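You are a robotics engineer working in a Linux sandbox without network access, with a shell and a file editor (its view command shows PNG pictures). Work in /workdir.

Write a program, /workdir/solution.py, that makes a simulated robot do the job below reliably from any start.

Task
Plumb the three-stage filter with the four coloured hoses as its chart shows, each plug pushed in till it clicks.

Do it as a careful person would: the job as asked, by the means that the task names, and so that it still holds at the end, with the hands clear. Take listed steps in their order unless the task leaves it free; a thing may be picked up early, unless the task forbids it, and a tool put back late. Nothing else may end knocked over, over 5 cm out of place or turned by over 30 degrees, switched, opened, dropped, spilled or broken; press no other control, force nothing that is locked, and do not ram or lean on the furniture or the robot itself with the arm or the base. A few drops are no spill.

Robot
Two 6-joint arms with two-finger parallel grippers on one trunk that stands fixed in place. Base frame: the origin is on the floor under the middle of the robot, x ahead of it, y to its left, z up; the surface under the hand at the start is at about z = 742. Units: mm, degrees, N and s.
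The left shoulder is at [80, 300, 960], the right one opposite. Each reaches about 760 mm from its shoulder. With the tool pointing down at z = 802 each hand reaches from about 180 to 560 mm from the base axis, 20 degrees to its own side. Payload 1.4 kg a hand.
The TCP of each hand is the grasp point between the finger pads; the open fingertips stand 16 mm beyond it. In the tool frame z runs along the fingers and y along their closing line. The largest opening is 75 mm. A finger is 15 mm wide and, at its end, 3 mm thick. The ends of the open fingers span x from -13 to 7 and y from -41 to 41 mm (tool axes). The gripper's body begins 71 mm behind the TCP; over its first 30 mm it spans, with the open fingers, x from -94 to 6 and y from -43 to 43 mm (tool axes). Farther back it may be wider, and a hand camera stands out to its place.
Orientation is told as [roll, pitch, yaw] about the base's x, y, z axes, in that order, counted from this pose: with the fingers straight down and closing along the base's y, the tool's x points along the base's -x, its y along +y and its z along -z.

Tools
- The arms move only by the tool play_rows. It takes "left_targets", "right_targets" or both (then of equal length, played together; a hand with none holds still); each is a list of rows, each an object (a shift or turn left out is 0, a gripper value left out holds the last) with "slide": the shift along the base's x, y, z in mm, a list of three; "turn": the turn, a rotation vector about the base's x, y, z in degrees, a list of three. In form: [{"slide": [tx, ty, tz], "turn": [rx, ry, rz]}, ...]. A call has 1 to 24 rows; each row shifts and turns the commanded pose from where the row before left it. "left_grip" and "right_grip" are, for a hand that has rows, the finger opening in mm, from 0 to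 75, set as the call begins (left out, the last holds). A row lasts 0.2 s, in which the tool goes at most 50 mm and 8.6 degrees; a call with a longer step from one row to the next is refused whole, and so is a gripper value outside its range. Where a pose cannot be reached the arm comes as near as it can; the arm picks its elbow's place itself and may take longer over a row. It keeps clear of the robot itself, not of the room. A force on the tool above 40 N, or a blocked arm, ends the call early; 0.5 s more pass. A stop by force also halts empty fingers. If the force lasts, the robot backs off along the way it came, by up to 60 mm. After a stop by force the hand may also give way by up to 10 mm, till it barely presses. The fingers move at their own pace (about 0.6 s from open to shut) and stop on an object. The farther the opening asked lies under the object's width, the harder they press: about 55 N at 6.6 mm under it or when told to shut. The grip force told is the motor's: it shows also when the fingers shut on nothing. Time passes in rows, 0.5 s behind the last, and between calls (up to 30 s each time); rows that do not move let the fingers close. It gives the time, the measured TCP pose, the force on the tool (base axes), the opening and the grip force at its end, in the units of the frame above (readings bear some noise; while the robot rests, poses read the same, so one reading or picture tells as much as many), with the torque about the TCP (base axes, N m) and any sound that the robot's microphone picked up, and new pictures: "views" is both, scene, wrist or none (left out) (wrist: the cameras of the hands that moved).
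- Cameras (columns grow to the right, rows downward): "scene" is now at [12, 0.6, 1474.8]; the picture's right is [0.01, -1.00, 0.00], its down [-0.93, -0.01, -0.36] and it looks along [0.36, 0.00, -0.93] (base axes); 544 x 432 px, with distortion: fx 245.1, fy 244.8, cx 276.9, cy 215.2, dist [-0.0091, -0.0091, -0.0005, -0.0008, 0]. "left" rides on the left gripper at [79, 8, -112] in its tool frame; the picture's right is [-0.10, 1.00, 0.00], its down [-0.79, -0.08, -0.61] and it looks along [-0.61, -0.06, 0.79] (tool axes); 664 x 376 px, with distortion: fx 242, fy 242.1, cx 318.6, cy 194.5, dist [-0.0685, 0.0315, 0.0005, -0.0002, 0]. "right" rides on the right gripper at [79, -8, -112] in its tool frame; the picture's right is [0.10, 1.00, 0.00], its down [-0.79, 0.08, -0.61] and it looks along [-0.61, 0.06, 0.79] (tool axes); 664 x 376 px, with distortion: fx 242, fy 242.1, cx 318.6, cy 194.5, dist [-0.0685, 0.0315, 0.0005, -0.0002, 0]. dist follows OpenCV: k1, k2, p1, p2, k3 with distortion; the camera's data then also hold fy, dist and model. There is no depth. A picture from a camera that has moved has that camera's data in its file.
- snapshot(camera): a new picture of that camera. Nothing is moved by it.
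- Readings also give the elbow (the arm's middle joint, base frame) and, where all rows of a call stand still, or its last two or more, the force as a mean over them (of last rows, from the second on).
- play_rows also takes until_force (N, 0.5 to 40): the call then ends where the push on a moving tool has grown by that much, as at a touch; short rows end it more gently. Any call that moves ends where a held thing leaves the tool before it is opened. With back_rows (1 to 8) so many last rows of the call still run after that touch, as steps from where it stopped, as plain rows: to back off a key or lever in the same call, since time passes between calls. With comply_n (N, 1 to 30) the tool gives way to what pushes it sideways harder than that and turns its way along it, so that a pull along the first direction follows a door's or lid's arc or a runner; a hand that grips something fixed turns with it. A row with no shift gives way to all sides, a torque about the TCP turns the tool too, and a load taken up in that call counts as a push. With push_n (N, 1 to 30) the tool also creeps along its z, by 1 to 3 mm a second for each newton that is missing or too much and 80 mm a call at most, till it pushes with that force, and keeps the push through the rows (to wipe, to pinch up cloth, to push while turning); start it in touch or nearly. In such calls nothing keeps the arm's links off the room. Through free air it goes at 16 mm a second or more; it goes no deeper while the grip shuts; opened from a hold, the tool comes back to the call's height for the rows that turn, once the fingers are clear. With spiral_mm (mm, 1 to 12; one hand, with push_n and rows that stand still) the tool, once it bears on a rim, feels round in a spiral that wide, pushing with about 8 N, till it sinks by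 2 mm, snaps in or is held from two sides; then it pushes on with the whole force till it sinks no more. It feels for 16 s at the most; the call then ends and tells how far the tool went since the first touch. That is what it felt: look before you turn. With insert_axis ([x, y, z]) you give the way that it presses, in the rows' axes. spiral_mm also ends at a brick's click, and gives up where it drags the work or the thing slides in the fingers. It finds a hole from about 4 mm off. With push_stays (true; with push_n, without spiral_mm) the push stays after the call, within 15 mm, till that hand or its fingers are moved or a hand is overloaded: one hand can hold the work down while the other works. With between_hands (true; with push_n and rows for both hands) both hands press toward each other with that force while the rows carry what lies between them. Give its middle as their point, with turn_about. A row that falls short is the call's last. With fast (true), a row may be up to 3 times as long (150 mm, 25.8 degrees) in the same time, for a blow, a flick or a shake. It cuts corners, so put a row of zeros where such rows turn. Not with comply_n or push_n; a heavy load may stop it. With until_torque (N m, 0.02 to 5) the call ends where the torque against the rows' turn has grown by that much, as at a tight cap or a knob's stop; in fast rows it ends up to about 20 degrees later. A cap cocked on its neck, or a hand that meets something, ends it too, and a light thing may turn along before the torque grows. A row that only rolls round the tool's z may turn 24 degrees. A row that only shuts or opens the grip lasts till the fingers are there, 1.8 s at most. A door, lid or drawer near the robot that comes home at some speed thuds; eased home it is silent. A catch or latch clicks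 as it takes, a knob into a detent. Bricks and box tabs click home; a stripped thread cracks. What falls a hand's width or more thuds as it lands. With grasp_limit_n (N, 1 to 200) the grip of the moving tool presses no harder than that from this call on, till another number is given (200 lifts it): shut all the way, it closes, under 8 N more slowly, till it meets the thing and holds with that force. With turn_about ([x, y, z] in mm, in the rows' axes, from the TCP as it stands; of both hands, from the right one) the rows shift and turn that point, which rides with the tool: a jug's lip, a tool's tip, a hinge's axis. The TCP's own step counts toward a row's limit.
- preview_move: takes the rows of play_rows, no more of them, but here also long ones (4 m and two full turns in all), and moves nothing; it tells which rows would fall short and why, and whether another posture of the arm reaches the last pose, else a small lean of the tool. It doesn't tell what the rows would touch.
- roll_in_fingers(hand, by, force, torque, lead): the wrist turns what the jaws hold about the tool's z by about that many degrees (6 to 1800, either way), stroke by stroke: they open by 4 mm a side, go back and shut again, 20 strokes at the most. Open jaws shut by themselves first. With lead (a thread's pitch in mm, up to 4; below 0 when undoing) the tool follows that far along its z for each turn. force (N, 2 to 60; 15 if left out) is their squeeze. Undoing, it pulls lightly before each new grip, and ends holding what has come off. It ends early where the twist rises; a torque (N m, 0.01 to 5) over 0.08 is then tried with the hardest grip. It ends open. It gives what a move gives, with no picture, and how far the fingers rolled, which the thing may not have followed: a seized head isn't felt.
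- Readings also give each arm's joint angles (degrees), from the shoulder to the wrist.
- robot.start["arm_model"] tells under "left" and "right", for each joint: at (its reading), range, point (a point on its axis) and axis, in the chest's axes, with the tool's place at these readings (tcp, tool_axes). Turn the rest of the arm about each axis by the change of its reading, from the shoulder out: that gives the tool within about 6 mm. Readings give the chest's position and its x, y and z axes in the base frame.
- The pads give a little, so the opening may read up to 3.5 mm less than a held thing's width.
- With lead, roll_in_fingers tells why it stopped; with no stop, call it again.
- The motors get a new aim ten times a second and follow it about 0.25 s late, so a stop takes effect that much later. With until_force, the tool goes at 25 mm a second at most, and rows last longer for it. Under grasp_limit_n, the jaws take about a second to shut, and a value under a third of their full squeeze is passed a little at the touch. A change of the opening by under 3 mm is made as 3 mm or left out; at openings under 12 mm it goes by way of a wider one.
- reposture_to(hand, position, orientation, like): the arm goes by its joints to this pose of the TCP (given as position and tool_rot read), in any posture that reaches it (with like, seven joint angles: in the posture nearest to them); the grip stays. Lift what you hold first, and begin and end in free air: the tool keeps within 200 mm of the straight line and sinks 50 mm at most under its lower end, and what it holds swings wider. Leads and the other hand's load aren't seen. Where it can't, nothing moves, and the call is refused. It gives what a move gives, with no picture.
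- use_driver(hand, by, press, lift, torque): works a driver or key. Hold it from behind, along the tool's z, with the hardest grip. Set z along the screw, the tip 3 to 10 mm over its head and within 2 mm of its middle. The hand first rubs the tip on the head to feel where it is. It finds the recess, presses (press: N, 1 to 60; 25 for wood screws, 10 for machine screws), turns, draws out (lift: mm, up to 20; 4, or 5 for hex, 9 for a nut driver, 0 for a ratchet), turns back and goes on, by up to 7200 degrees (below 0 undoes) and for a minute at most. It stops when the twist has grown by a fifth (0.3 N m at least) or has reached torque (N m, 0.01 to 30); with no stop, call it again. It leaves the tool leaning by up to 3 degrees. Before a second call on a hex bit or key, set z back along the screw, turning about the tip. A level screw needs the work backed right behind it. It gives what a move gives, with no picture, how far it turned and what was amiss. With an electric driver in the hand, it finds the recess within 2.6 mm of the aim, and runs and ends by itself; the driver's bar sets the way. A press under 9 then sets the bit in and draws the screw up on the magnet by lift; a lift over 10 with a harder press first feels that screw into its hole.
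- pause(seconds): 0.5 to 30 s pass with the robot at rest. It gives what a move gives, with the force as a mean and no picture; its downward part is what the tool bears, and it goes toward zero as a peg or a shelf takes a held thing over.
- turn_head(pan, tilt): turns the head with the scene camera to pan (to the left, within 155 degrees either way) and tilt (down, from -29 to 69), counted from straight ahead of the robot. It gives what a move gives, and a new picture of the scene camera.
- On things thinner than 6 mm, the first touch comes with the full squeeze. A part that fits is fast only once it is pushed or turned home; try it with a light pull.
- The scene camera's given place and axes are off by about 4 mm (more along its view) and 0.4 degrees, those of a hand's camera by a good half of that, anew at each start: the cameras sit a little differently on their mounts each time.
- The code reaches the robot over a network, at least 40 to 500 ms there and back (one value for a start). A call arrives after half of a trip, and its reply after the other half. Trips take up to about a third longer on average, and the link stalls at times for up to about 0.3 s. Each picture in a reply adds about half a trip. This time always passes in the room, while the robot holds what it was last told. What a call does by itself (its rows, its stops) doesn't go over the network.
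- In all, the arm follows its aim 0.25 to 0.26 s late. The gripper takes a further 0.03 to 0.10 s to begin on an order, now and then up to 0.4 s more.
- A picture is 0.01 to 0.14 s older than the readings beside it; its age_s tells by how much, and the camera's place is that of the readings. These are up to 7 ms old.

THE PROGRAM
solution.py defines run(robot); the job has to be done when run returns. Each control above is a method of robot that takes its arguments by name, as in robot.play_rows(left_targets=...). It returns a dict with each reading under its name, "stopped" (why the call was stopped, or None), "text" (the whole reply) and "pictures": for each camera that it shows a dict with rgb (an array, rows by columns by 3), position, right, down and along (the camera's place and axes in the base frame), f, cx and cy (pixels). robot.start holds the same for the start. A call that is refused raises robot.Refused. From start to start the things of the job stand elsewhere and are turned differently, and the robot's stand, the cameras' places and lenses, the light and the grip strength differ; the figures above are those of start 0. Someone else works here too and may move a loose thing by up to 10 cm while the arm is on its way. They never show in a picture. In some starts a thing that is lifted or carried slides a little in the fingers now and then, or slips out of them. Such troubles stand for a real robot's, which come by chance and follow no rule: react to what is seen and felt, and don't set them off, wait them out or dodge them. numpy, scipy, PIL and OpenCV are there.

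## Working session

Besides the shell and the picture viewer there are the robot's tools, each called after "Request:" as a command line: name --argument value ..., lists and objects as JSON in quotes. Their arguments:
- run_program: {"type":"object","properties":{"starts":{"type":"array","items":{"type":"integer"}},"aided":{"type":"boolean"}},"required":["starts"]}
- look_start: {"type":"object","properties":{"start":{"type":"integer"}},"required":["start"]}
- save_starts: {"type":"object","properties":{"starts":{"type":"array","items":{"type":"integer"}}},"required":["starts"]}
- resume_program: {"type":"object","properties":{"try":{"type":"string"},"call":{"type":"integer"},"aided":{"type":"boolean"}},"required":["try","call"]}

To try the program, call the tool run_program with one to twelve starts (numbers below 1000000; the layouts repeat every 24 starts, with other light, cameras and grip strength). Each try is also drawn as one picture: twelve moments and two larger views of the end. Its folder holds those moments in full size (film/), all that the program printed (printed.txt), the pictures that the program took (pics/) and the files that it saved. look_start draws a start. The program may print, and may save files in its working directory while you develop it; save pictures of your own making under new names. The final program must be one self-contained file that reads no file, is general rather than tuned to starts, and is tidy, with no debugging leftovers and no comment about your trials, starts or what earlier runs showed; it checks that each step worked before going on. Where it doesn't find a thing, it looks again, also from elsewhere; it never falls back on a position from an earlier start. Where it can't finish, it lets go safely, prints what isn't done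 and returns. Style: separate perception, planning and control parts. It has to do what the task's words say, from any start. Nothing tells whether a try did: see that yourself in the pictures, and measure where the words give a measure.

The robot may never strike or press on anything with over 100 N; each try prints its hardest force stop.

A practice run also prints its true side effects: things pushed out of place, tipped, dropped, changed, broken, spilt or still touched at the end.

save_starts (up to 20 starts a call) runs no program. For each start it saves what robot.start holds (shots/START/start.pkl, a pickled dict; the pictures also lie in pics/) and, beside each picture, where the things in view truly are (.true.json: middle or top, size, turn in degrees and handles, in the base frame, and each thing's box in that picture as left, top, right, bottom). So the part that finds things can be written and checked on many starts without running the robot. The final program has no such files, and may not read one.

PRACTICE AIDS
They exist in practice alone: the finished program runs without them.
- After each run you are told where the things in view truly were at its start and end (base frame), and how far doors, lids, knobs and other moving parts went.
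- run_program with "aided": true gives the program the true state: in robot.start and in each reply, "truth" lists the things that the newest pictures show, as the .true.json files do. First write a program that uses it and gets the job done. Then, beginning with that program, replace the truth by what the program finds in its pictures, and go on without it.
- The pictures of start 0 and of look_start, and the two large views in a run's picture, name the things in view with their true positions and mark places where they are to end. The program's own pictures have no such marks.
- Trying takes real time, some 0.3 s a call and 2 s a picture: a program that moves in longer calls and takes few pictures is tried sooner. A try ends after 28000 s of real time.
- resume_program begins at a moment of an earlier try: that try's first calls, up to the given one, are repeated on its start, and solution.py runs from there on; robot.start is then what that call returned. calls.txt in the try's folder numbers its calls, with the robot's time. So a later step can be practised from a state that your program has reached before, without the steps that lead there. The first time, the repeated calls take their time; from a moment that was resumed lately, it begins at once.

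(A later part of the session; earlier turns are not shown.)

View /workdir/runs/035_start4800/film.png

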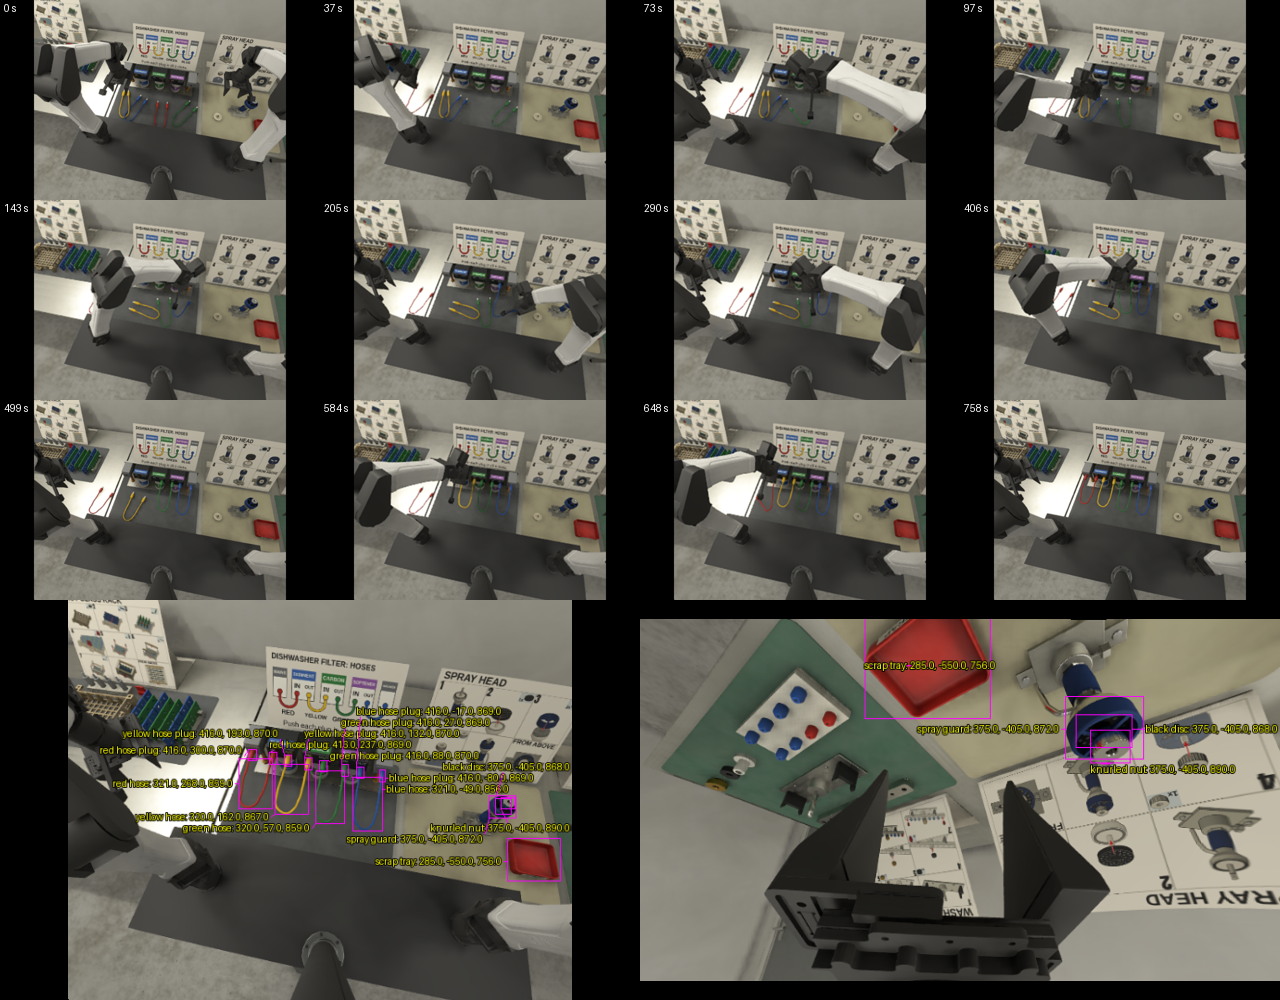

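Request:
run_program --starts '[7200,7202,7204,7206,7208,7210,7212,7214,7217,7219,7221,7223]'

```text
start 7200: the program ran to its end; ended at 698 s after 398 calls; force stops 0; side effects: none; picture: runs/036_start7200/film.png
truly, at the start (base frame, mm): red hose middle [234.0, 62.0, 746.0]; red hose plug middle [328.0, 98.0, 749.0], turned 94.0 degrees; red hose plug middle [332.0, 38.0, 749.0], turned 94.0 degrees; yellow hose middle [274.0, 296.0, 748.0]; yellow hose plug middle [365.0, 332.0, 749.0], turned 95.0 degrees; yellow hose plug middle [370.0, 301.0, 750.0], turned 110.0 degrees; green hose middle [276.0, -59.0, 746.0]; green hose plug middle [372.0, -89.0, 749.0], turned 55.0 degrees; green hose plug middle [338.0, -138.0, 749.0], turned 55.0 degrees; blue hose middle [253.0, 236.0, 748.0]; blue hose plug middle [351.0, 223.0, 750.0], turned 65.0 degrees; blue hose plug middle [334.0, 176.0, 749.0], turned 70.0 degrees; knurled nut middle [375.0, -405.0, 890.0], turned -90.0 degrees; spray guard middle [375.0, -405.0, 872.0], turned -90.0 degrees; black disc middle [375.0, -405.0, 868.0], turned -90.0 degrees; scaled disc middle [315.0, -275.0, 750.0], turned -90.0 degrees
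truly, at the end (base frame, mm): red hose middle [320.0, 268.0, 859.0]; red hose plug middle [416.0, 300.0, 870.0], turned 89.0 degrees; red hose plug middle [416.0, 237.0, 869.0], turned 90.0 degrees; yellow hose middle [320.0, 163.0, 866.0]; yellow hose plug middle [416.0, 132.0, 869.0], turned -90.0 degrees; yellow hose plug middle [416.0, 193.0, 870.0], turned -90.0 degrees; green hose middle [320.0, 57.0, 859.0]; green hose plug middle [416.0, 88.0, 870.0], turned 90.0 degrees; green hose plug middle [416.0, 27.0, 870.0], turned 90.0 degrees; blue hose middle [321.0, -48.0, 857.0]; blue hose plug middle [416.0, -17.0, 869.0], turned 90.0 degrees; blue hose plug middle [416.0, -80.0, 869.0], turned 90.0 degrees; knurled nut middle [375.0, -405.0, 890.0], turned -90.0 degrees; spray guard middle [375.0, -405.0, 872.0], turned -90.0 degrees; black disc middle [375.0, -405.0, 868.0], turned -90.0 degrees; scrap tray middle [285.0, -550.0, 756.0], turned -90.0 degrees

start 7202: the program ran to its end; ended at 584 s after 371 calls; force stops 0; side effects: none; picture: runs/036_start7202/film.png
truly, at the start (base frame, mm): red hose middle [320.0, -53.0, 746.0]; red hose plug middle [415.0, -21.0, 749.0], turned 92.0 degrees; red hose plug middle [417.0, -81.0, 749.0], turned 92.0 degrees; yellow hose middle [291.0, 185.0, 746.0]; yellow hose plug middle [390.0, 205.0, 749.0], turned 84.0 degrees; yellow hose plug middle [384.0, 145.0, 749.0], turned 84.0 degrees; green hose middle [236.0, -143.0, 746.0]; green hose plug middle [335.0, -125.0, 749.0], turned 83.0 degrees; green hose plug middle [328.0, -184.0, 749.0], turned 83.0 degrees; blue hose middle [264.0, 43.0, 746.0]; blue hose plug middle [361.0, 73.0, 749.0], turned 90.0 degrees; blue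 hose plug middle [361.0, 13.0, 749.0], turned 90.0 degrees; scaled disc middle [365.0, -375.0, 750.0], turned -90.0 degrees; knurled nut middle [425.0, -505.0, 890.0], turned -90.0 degrees; spray guard middle [425.0, -505.0, 872.0], turned -90.0 degrees; black disc middle [425.0, -505.0, 868.0], turned -90.0 degrees
truly, at the end (base frame, mm): red hose middle [371.0, 168.0, 859.0]; red hose plug middle [466.0, 200.0, 870.0], turned 90.0 degrees; red hose plug middle [466.0, 137.0, 869.0], turned 90.0 degrees; yellow hose middle [370.0, 61.0, 860.0]; yellow hose plug middle [466.0, 93.0, 870.0], turned 91.0 degrees; yellow hose plug middle [466.0, 32.0, 870.0], turned 90.0 degrees; green hose middle [370.0, -43.0, 860.0]; green hose plug middle [466.0, -12.0, 870.0], turned 91.0 degrees; green hose plug middle [466.0, -73.0, 869.0], turned 90.0 degrees; blue hose middle [371.0, -149.0, 859.0]; blue hose plug middle [466.0, -117.0, 869.0], turned 90.0 degrees; blue hose plug middle [466.0, -180.0, 870.0], turned 91.0 degrees; knurled nut middle [425.0, -505.0, 890.0], turned -90.0 degrees; spray guard middle [425.0, -505.0, 872.0], turned -90.0 degrees; black disc middle [425.0, -505.0, 868.0], turned -90.0 degrees; scrap tray middle [335.0, -650.0, 756.0], turned -90.0 degrees

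start 7204: the program ran to its end; ended at 692 s after 397 calls; force stops 2, the hardest at 40 N; side effects: none; picture: runs/036_start7204/film.png
truly, at the start (base frame, mm): red hose middle [316.0, -59.0, 746.0]; red hose plug middle [410.0, -22.0, 749.0], turned 95.0 degrees; red hose plug middle [414.0, -82.0, 749.0], turned 95.0 degrees; yellow hose middle [248.0, 174.0, 746.0]; yellow hose plug middle [343.0, 210.0, 749.0], turned 93.0 degrees; yellow hose plug middle [346.0, 150.0, 749.0], turned 93.0 degrees; green hose middle [312.0, -261.0, 746.0]; green hose plug middle [375.0, -182.0, 749.0], turned 124.0 degrees; green hose plug middle [409.0, -232.0, 749.0], turned 124.0 degrees; blue hose middle [261.0, 37.0, 746.0]; blue hose plug middle [352.0, 80.0, 749.0], turned 98.0 degrees; blue hose plug middle [360.0, 21.0, 749.0], turned 98.0 degrees; scaled disc middle [365.0, -375.0, 750.0], turned -90.0 degrees; knurled nut middle [425.0, -505.0, 890.0], turned -90.0 degrees; spray guard middle [425.0, -505.0, 872.0], turned -90.0 degrees; black disc middle [425.0, -505.0, 868.0], turned -90.0 degrees
truly, at the end (base frame, mm): red hose middle [370.0, 168.0, 860.0]; red hose plug middle [466.0, 200.0, 870.0], turned 91.0 degrees; red hose plug middle [466.0, 137.0, 869.0], turned 90.0 degrees; yellow hose middle [370.0, 61.0, 860.0]; yellow hose plug middle [466.0, 93.0, 870.0], turned 91.0 degrees; yellow hose plug middle [466.0, 32.0, 869.0], turned 90.0 degrees; green hose middle [370.0, -43.0, 860.0]; green hose plug middle [466.0, -12.0, 870.0], turned 90.0 degrees; green hose plug middle [466.0, -73.0, 869.0], turned 90.0 degrees; blue hose middle [371.0, -148.0, 858.0]; blue hose plug middle [466.0, -117.0, 869.0], turned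 90.0 degrees; blue hose plug middle [466.0, -180.0, 869.0], turned 91.0 degrees; knurled nut middle [425.0, -505.0, 890.0], turned -90.0 degrees; spray guard middle [425.0, -505.0, 872.0], turned -90.0 degrees; black disc middle [425.0, -505.0, 868.0], turned -90.0 degrees; scrap tray middle [335.0, -650.0, 756.0], turned -90.0 degrees

start 7206: the program ran to its end; ended at 620 s after 370 calls; force stops 0; side effects: none; picture: runs/036_start7206/film.png
truly, at the start (base frame, mm): red hose middle [265.0, -3.0, 746.0]; red hose plug middle [366.0, 4.0, 749.0], turned 76.0 degrees; red hose plug middle [352.0, -55.0, 749.0], turned 77.0 degrees; yellow hose middle [254.0, 181.0, 747.0]; yellow hose plug middle [340.0, 228.0, 751.0], turned -45.0 degrees; yellow hose plug middle [317.0, 255.0, 751.0], turned -57.0 degrees; green hose middle [312.0, -156.0, 746.0]; green hose plug middle [409.0, -127.0, 749.0], turned 89.0 degrees; green hose plug middle [409.0, -187.0, 749.0], turned 89.0 degrees; blue hose middle [310.0, 107.0, 746.0]; blue hose plug middle [407.0, 103.0, 749.0], turned 71.0 degrees; blue hose plug middle [400.0, 66.0, 749.0], turned 81.0 degrees; scaled disc middle [365.0, -375.0, 750.0], turned -90.0 degrees; knurled nut middle [425.0, -505.0, 890.0], turned -90.0 degrees; spray guard middle [425.0, -505.0, 872.0], turned -90.0 degrees; black disc middle [425.0, -505.0, 868.0], turned -90.0 degrees
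truly, at the end (base frame, mm): red hose middle [371.0, 168.0, 859.0]; red hose plug middle [466.0, 200.0, 870.0], turned 90.0 degrees; red hose plug middle [466.0, 137.0, 869.0], turned 90.0 degrees; yellow hose middle [370.0, 62.0, 867.0]; yellow hose plug middle [466.0, 32.0, 870.0], turned -90.0 degrees; yellow hose plug middle [466.0, 93.0, 870.0], turned -89.0 degrees; green hose middle [370.0, -43.0, 860.0]; green hose plug middle [466.0, -12.0, 870.0], turned 91.0 degrees; green hose plug middle [466.0, -73.0, 869.0], turned 90.0 degrees; blue hose middle [370.0, -149.0, 860.0]; blue hose plug middle [466.0, -117.0, 869.0], turned 90.0 degrees; blue hose plug middle [466.0, -180.0, 870.0], turned 91.0 degrees; knurled nut middle [425.0, -505.0, 890.0], turned -90.0 degrees; spray guard middle [425.0, -505.0, 872.0], turned -90.0 degrees; black disc middle [425.0, -505.0, 868.0], turned -90.0 degrees; scrap tray middle [335.0, -650.0, 756.0], turned -90.0 degrees

start 7208: the program ran to its end; ended at 791 s after 477 calls; force stops 5, the hardest at 40 N; side effects: none; picture: runs/036_start7208/film.png
truly, at the start (base frame, mm): red hose middle [297.0, 32.0, 748.0]; red hose plug middle [374.0, -28.0, 750.0], turned 36.0 degrees; red hose plug middle [347.0, -52.0, 749.0], turned 47.0 degrees; yellow hose middle [268.0, 230.0, 746.0]; yellow hose plug middle [369.0, 224.0, 749.0], turned 69.0 degrees; yellow hose plug middle [348.0, 168.0, 749.0], turned 69.0 degrees; green hose middle [312.0, -160.0, 746.0]; green hose plug middle [410.0, -188.0, 749.0], turned 57.0 degrees; green hose plug middle [377.0, -238.0, 749.0], turned 57.0 degrees; blue hose middle [326.0, 80.0, 748.0]; blue hose plug middle [419.0, 103.0, 749.0],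 turned 89.0 degrees; blue hose plug middle [422.0, 84.0, 750.0], turned 107.0 degrees; scaled disc middle [365.0, -375.0, 750.0], turned -90.0 degrees; spray guard middle [425.0, -505.0, 872.0], turned -90.0 degrees; black disc middle [425.0, -505.0, 868.0], turned -90.0 degrees; short divider middle [615.0, 513.0, 771.0], turned 0.0 degrees
truly, at the end (base frame, mm): red hose middle [371.0, 169.0, 859.0]; red hose plug middle [466.0, 200.0, 870.0], turned 90.0 degrees; red hose plug middle [466.0, 137.0, 869.0], turned 90.0 degrees; yellow hose middle [370.0, 63.0, 859.0]; yellow hose plug middle [465.0, 93.0, 870.0], turned 89.0 degrees; yellow hose plug middle [466.0, 32.0, 869.0], turned 90.0 degrees; green hose middle [370.0, -43.0, 860.0]; green hose plug middle [466.0, -12.0, 870.0], turned 91.0 degrees; green hose plug middle [466.0, -73.0, 869.0], turned 90.0 degrees; blue hose middle [371.0, -149.0, 858.0]; blue hose plug middle [466.0, -117.0, 870.0], turned 91.0 degrees; blue hose plug middle [466.0, -180.0, 869.0], turned 90.0 degrees; knurled nut middle [425.0, -505.0, 890.0], turned -90.0 degrees; spray guard middle [425.0, -505.0, 872.0], turned -90.0 degrees; black disc middle [425.0, -505.0, 868.0], turned -90.0 degrees; scrap tray middle [335.0, -650.0, 756.0], turned -90.0 degrees
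Setback: the fingers hold no plug (opening 0 mm).

start 7210: the program ran to its end; ended at 646 s after 402 calls; force stops 0; side effects: none; picture: runs/036_start7210/film.png
truly, at the start (base frame, mm): red hose middle [267.0, -44.0, 746.0]; red hose plug middle [368.0, -30.0, 749.0], turned 81.0 degrees; red hose plug middle [356.0, -89.0, 749.0], turned 81.0 degrees; yellow hose middle [289.0, 161.0, 746.0]; yellow hose plug middle [379.0, 207.0, 749.0], turned 99.0 degrees; yellow hose plug middle [389.0, 148.0, 749.0], turned 99.0 degrees; green hose middle [262.0, -186.0, 746.0]; green hose plug middle [356.0, -149.0, 749.0], turned 94.0 degrees; green hose plug middle [361.0, -208.0, 749.0], turned 94.0 degrees; blue hose middle [267.0, 36.0, 746.0]; blue hose plug middle [362.0, 69.0, 749.0], turned 91.0 degrees; blue hose plug middle [366.0, 9.0, 749.0], turned 91.0 degrees; scaled disc middle [365.0, -375.0, 750.0], turned -90.0 degrees; knurled nut middle [425.0, -505.0, 890.0], turned -90.0 degrees; spray guard middle [425.0, -505.0, 872.0], turned -90.0 degrees; black disc middle [425.0, -505.0, 868.0], turned -90.0 degrees
truly, at the end (base frame, mm): red hose middle [370.0, 167.0, 861.0]; red hose plug middle [465.0, 200.0, 870.0], turned 90.0 degrees; red hose plug middle [466.0, 137.0, 870.0], turned 90.0 degrees; yellow hose middle [370.0, 62.0, 861.0]; yellow hose plug middle [466.0, 93.0, 870.0], turned 90.0 degrees; yellow hose plug middle [466.0, 32.0, 869.0], turned 90.0 degrees; green hose middle [370.0, -43.0, 860.0]; green hose plug middle [466.0, -12.0, 870.0], turned 90.0 degrees; green hose plug middle [466.0, -73.0, 869.0], turned 90.0 degrees; blue hose middle [370.0, -148.0, 859.0]; blue hose plug middle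 [466.0, -117.0, 870.0], turned 90.0 degrees; blue hose plug middle [466.0, -180.0, 870.0], turned 90.0 degrees; knurled nut middle [425.0, -505.0, 890.0], turned -90.0 degrees; spray guard middle [425.0, -505.0, 872.0], turned -90.0 degrees; black disc middle [425.0, -505.0, 868.0], turned -90.0 degrees; scrap tray middle [335.0, -650.0, 756.0], turned -90.0 degrees

start 7212: the program ran to its end; ended at 578 s after 387 calls; force stops 0; side effects: none; picture: runs/036_start7212/film.png
truly, at the start (base frame, mm): red hose middle [326.0, 20.0, 746.0]; red hose plug middle [415.0, 65.0, 749.0], turned 101.0 degrees; red hose plug middle [426.0, 14.0, 749.0], turned 104.0 degrees; yellow hose middle [288.0, 325.0, 746.0]; yellow hose plug middle [387.0, 345.0, 749.0], turned 84.0 degrees; yellow hose plug middle [381.0, 286.0, 749.0], turned 84.0 degrees; green hose middle [285.0, 2.0, 748.0]; green hose plug middle [369.0, -46.0, 750.0], turned 44.0 degrees; green hose plug middle [351.0, -71.0, 749.0], turned 57.0 degrees; blue hose middle [267.0, 191.0, 746.0]; blue hose plug middle [368.0, 202.0, 749.0], turned 79.0 degrees; blue hose plug middle [356.0, 143.0, 749.0], turned 79.0 degrees; knurled nut middle [425.0, -405.0, 890.0], turned -90.0 degrees; spray guard middle [425.0, -405.0, 872.0], turned -90.0 degrees; black disc middle [425.0, -405.0, 868.0], turned -90.0 degrees; scaled disc middle [365.0, -275.0, 750.0], turned -90.0 degrees
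truly, at the end (base frame, mm): red hose middle [370.0, 268.0, 859.0]; red hose plug middle [465.0, 300.0, 870.0], turned 90.0 degrees; red hose plug middle [466.0, 237.0, 869.0], turned 90.0 degrees; yellow hose middle [370.0, 162.0, 859.0]; yellow hose plug middle [466.0, 193.0, 870.0], turned 90.0 degrees; yellow hose plug middle [466.0, 132.0, 870.0], turned 90.0 degrees; green hose middle [370.0, 57.0, 859.0]; green hose plug middle [466.0, 88.0, 870.0], turned 90.0 degrees; green hose plug middle [466.0, 27.0, 869.0], turned 90.0 degrees; blue hose middle [371.0, -48.0, 859.0]; blue hose plug middle [466.0, -17.0, 869.0], turned 90.0 degrees; blue hose plug middle [466.0, -80.0, 870.0], turned 90.0 degrees; knurled nut middle [425.0, -405.0, 890.0], turned -90.0 degrees; spray guard middle [425.0, -405.0, 872.0], turned -90.0 degrees; black disc middle [425.0, -405.0, 868.0], turned -90.0 degrees; scrap tray middle [335.0, -550.0, 756.0], turned -90.0 degrees

start 7214: the program ran to its end; ended at 568 s after 371 calls; force stops 0; side effects: none; picture: runs/036_start7214/film.png
truly, at the start (base frame, mm): red hose middle [283.0, -50.0, 746.0]; red hose plug middle [371.0, 0.0, 749.0], turned 102.0 degrees; red hose plug middle [384.0, -59.0, 749.0], turned 102.0 degrees; yellow hose middle [304.0, 203.0, 746.0]; yellow hose plug middle [405.0, 201.0, 749.0], turned 71.0 degrees; yellow hose plug middle [386.0, 144.0, 749.0], turned 71.0 degrees; green hose middle [321.0, -158.0, 746.0]; green hose plug middle [418.0, -130.0, 749.0], turned 89.0 degrees; green hose plug middle [417.0, -190.0, 749.0], turned 89.0 degrees; blue hose middle [333.0, 66.0, 746.0]; blue hose plug middle [428.0, 103.0, 749.0], turned 94.0 degrees; blue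 hose plug middle [432.0, 43.0, 749.0], turned 94.0 degrees; scaled disc middle [365.0, -375.0, 750.0], turned -90.0 degrees; knurled nut middle [425.0, -505.0, 890.0], turned -90.0 degrees; spray guard middle [425.0, -505.0, 872.0], turned -90.0 degrees; black disc middle [425.0, -505.0, 868.0], turned -90.0 degrees
truly, at the end (base frame, mm): red hose middle [370.0, 168.0, 860.0]; red hose plug middle [466.0, 200.0, 870.0], turned 90.0 degrees; red hose plug middle [466.0, 137.0, 870.0], turned 90.0 degrees; yellow hose middle [371.0, 62.0, 859.0]; yellow hose plug middle [466.0, 93.0, 870.0], turned 90.0 degrees; yellow hose plug middle [466.0, 32.0, 869.0], turned 90.0 degrees; green hose middle [370.0, -43.0, 860.0]; green hose plug middle [466.0, -12.0, 870.0], turned 91.0 degrees; green hose plug middle [466.0, -73.0, 869.0], turned 90.0 degrees; blue hose middle [371.0, -149.0, 859.0]; blue hose plug middle [466.0, -117.0, 869.0], turned 90.0 degrees; blue hose plug middle [466.0, -180.0, 870.0], turned 91.0 degrees; knurled nut middle [425.0, -505.0, 890.0], turned -90.0 degrees; spray guard middle [425.0, -505.0, 872.0], turned -90.0 degrees; black disc middle [425.0, -505.0, 868.0], turned -90.0 degrees; scrap tray middle [335.0, -650.0, 756.0], turned -90.0 degrees

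start 7217: the program ran to its end; ended at 668 s after 387 calls; force stops 3, the hardest at 40 N; side effects: none; picture: runs/036_start7217/film.png
truly, at the start (base frame, mm): red hose middle [301.0, 72.0, 746.0]; red hose plug middle [402.0, 77.0, 749.0], turned 76.0 degrees; red hose plug middle [387.0, 19.0, 749.0], turned 76.0 degrees; yellow hose middle [294.0, 264.0, 746.0]; yellow hose plug middle [379.0, 318.0, 749.0], turned 105.0 degrees; yellow hose plug middle [395.0, 260.0, 749.0], turned 105.0 degrees; green hose middle [310.0, -57.0, 746.0]; green hose plug middle [409.0, -37.0, 749.0], turned 84.0 degrees; green hose plug middle [403.0, -97.0, 749.0], turned 84.0 degrees; blue hose middle [289.0, 166.0, 746.0]; blue hose plug middle [382.0, 205.0, 749.0], turned 95.0 degrees; blue hose plug middle [388.0, 145.0, 749.0], turned 95.0 degrees; knurled nut middle [425.0, -405.0, 890.0], turned -90.0 degrees; spray guard middle [425.0, -405.0, 872.0], turned -90.0 degrees; black disc middle [425.0, -405.0, 868.0], turned -90.0 degrees; scaled disc middle [365.0, -275.0, 750.0], turned -90.0 degrees
truly, at the end (base frame, mm): red hose middle [370.0, 267.0, 860.0]; red hose plug middle [465.0, 300.0, 870.0], turned 91.0 degrees; red hose plug middle [466.0, 237.0, 869.0], turned 90.0 degrees; yellow hose middle [370.0, 162.0, 860.0]; yellow hose plug middle [466.0, 193.0, 870.0], turned 90.0 degrees; yellow hose plug middle [466.0, 132.0, 869.0], turned 90.0 degrees; green hose middle [370.0, 57.0, 860.0]; green hose plug middle [466.0, 88.0, 870.0], turned 90.0 degrees; green hose plug middle [466.0, 27.0, 869.0], turned 90.0 degrees; blue hose middle [370.0, -48.0, 859.0]; blue hose plug middle [466.0, -17.0, 869.0], turned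 90.0 degrees; blue hose plug middle [466.0, -80.0, 870.0], turned 91.0 degrees; knurled nut middle [425.0, -405.0, 890.0], turned -90.0 degrees; spray guard middle [425.0, -405.0, 872.0], turned -90.0 degrees; black disc middle [425.0, -405.0, 868.0], turned -90.0 degrees; scrap tray middle [335.0, -550.0, 756.0], turned -90.0 degrees

start 7219: the program ran to its end; ended at 658 s after 423 calls; force stops 3, the hardest at 43 N; side effects: none; picture: runs/036_start7219/film.png
truly, at the start (base frame, mm): red hose middle [316.0, -149.0, 749.0]; red hose plug middle [398.0, -90.0, 749.0], turned -36.0 degrees; red hose plug middle [347.0, -52.0, 751.0], turned -36.0 degrees; yellow hose middle [259.0, 106.0, 748.0]; yellow hose plug middle [364.0, 108.0, 749.0], turned 73.0 degrees; yellow hose plug middle [333.0, 33.0, 750.0], turned 64.0 degrees; green hose middle [319.0, -243.0, 746.0]; green hose plug middle [416.0, -241.0, 749.0], turned 73.0 degrees; green hose plug middle [411.0, -285.0, 749.0], turned 81.0 degrees; blue hose middle [328.0, 44.0, 746.0]; blue hose plug middle [426.0, 65.0, 749.0], turned 83.0 degrees; blue hose plug middle [422.0, 5.0, 749.0], turned 85.0 degrees; scaled disc middle [365.0, -475.0, 750.0], turned -90.0 degrees; long divider middle [615.0, 447.0, 771.0], turned 0.0 degrees; short divider middle [615.0, 481.0, 771.0], turned 0.0 degrees; short divider middle [615.0, 515.0, 771.0], turned 0.0 degrees
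truly, at the end (base frame, mm): red hose middle [370.0, 69.0, 866.0]; red hose plug middle [466.0, 37.0, 869.0], turned -90.0 degrees; red hose plug middle [466.0, 100.0, 870.0], turned -90.0 degrees; yellow hose middle [370.0, -38.0, 860.0]; yellow hose plug middle [466.0, -7.0, 870.0], turned 90.0 degrees; yellow hose plug middle [466.0, -68.0, 869.0], turned 90.0 degrees; green hose middle [371.0, -143.0, 857.0]; green hose plug middle [466.0, -112.0, 869.0], turned 90.0 degrees; green hose plug middle [466.0, -173.0, 869.0], turned 90.0 degrees; blue hose middle [370.0, -249.0, 858.0]; blue hose plug middle [466.0, -217.0, 869.0], turned 90.0 degrees; blue hose plug middle [466.0, -280.0, 869.0], turned 91.0 degrees; knurled nut middle [425.0, -605.0, 890.0], turned -90.0 degrees; spray guard middle [425.0, -605.0, 872.0], turned -90.0 degrees; black disc middle [425.0, -605.0, 868.0], turned -90.0 degrees; scaled disc middle [365.0, -475.0, 750.0], turned -90.0 degrees

start 7221: the program ran to its end; ended at 720 s after 409 calls; force stops 0; side effects: none; picture: runs/036_start7221/film.png
truly, at the start (base frame, mm): red hose middle [266.0, -77.0, 746.0]; red hose plug middle [341.0, -10.0, 749.0], turned 114.0 degrees; red hose plug middle [366.0, -65.0, 749.0], turned 114.0 degrees; yellow hose middle [274.0, 225.0, 746.0]; yellow hose plug middle [373.0, 203.0, 749.0], turned 60.0 degrees; yellow hose plug middle [343.0, 151.0, 749.0], turned 60.0 degrees; green hose middle [345.0, -258.0, 746.0]; green hose plug middle [416.0, -186.0, 749.0], turned 118.0 degrees; green hose plug middle [444.0, -239.0, 749.0], turned 118.0 degrees; blue hose middle [308.0, 16.0, 746.0]; blue hose plug middle [378.0, 87.0, 749.0], turned 121.0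 degrees; blue hose plug middle [409.0, 35.0, 749.0], turned 121.0 degrees; scaled disc middle [365.0, -375.0, 750.0], turned -90.0 degrees; knurled nut middle [425.0, -505.0, 890.0], turned -90.0 degrees; spray guard middle [425.0, -505.0, 872.0], turned -90.0 degrees; black disc middle [425.0, -505.0, 868.0], turned -90.0 degrees
truly, at the end (base frame, mm): red hose middle [371.0, 168.0, 858.0]; red hose plug middle [466.0, 200.0, 869.0], turned 89.0 degrees; red hose plug middle [466.0, 137.0, 870.0], turned 90.0 degrees; yellow hose middle [370.0, 62.0, 860.0]; yellow hose plug middle [466.0, 93.0, 870.0], turned 90.0 degrees; yellow hose plug middle [466.0, 32.0, 870.0], turned 90.0 degrees; green hose middle [370.0, -43.0, 860.0]; green hose plug middle [466.0, -12.0, 870.0], turned 90.0 degrees; green hose plug middle [466.0, -73.0, 869.0], turned 90.0 degrees; blue hose middle [371.0, -144.0, 860.0]; blue hose plug middle [466.0, -117.0, 870.0], turned 90.0 degrees; blue hose plug middle [466.0, -180.0, 869.0], turned 90.0 degrees; knurled nut middle [425.0, -505.0, 890.0], turned -90.0 degrees; spray guard middle [425.0, -505.0, 872.0], turned -90.0 degrees; black disc middle [425.0, -505.0, 868.0], turned -90.0 degrees; scaled disc middle [365.0, -375.0, 750.0], turned -90.0 degrees

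start 7223: the program ran to its end; ended at 669 s after 388 calls; force stops 1, the hardest at 40 N; side effects: none; picture: runs/036_start7223/film.png
truly, at the start (base frame, mm): red hose middle [329.0, 37.0, 746.0]; red hose plug middle [424.0, 72.0, 749.0], turned 93.0 degrees; red hose plug middle [428.0, 12.0, 749.0], turned 93.0 degrees; yellow hose middle [323.0, 273.0, 746.0]; yellow hose plug middle [398.0, 340.0, 749.0], turned 114.0 degrees; yellow hose plug middle [423.0, 286.0, 749.0], turned 114.0 degrees; green hose middle [279.0, -122.0, 746.0]; green hose plug middle [364.0, -67.0, 749.0], turned 106.0 degrees; green hose plug middle [380.0, -125.0, 749.0], turned 106.0 degrees; blue hose middle [281.0, 143.0, 746.0]; blue hose plug middle [375.0, 181.0, 749.0], turned 94.0 degrees; blue hose plug middle [379.0, 121.0, 749.0], turned 94.0 degrees; knurled nut middle [425.0, -405.0, 890.0], turned -90.0 degrees; spray guard middle [425.0, -405.0, 872.0], turned -90.0 degrees; black disc middle [425.0, -405.0, 868.0], turned -90.0 degrees; scaled disc middle [365.0, -275.0, 750.0], turned -90.0 degrees
truly, at the end (base frame, mm): red hose middle [371.0, 267.0, 857.0]; red hose plug middle [466.0, 300.0, 869.0], turned 90.0 degrees; red hose plug middle [466.0, 237.0, 870.0], turned 90.0 degrees; yellow hose middle [370.0, 162.0, 859.0]; yellow hose plug middle [466.0, 193.0, 870.0], turned 90.0 degrees; yellow hose plug middle [466.0, 132.0, 869.0], turned 90.0 degrees; green hose middle [371.0, 58.0, 858.0]; green hose plug middle [466.0, 88.0, 869.0], turned 90.0 degrees; green hose plug middle [466.0, 27.0, 869.0], turned 90.0 degrees; blue hose middle [371.0, -49.0, 857.0]; blue hose plug middle [466.0, -17.0, 869.0], turned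 90.0 degrees; blue hose plug middle [466.0, -80.0, 869.0], turned 91.0 degrees; knurled nut middle [425.0, -405.0, 890.0], turned -90.0 degrees; spray guard middle [425.0, -405.0, 872.0], turned -90.0 degrees; black disc middle [425.0, -405.0, 868.0], turned -90.0 degrees; scrap tray middle [335.0, -550.0, 756.0], turned -90.0 degrees
Setback: the fingers hold no plug (opening 0 mm).
Setback: the fingers hold no plug (opening 0 mm).
```

```bash
cd /workdir && md5sum solution.py keep/final_04.py && cat > strip.py <<'E'
import sys,glob,os,cv2,numpy as np
d=sys.argv[1]; lo,hi=(int(sys.argv[2]),int(sys.argv[3])) if len(sys.argv)>2 else (0,9999)
out=[]
for f in sorted(glob.glob(d+'/pics/*.png')):
    n=os.path.basename(f)[:-4]
    if not lo<=int(n[:3])<=hi or n.startswith('000'): continue
    a=cv2.imread(f); a=a[70:258,106:438] if 'scene' in n else a[::-1,::-1][50:330,110:580]
    a=cv2.resize(a,(160,95),interpolation=cv2.INTER_AREA); cv2.putText(a,n[:5].replace('_',''),(2,91),0,.42,(255,255,255),1); out.append(a)
while len(out)%11: out.append(out[0]*0)
cv2.imwrite(sys.argv[4] if len(sys.argv)>4 else 'v/a.png',np.vstack([np.hstack(out[i:i+11]) for i in range(0,len(out),11)]))
E
rm -f v/a.png v/b.png; python strip.py runs/036_start7208 0 999 v/a.png; python strip.py runs/036_start7223 0 999 v/b.png
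```

```text
428f5084a5ca29f87a717dc7b9b8d317  solution.py
428f5084a5ca29f87a717dc7b9b8d317  keep/final_04.py
```

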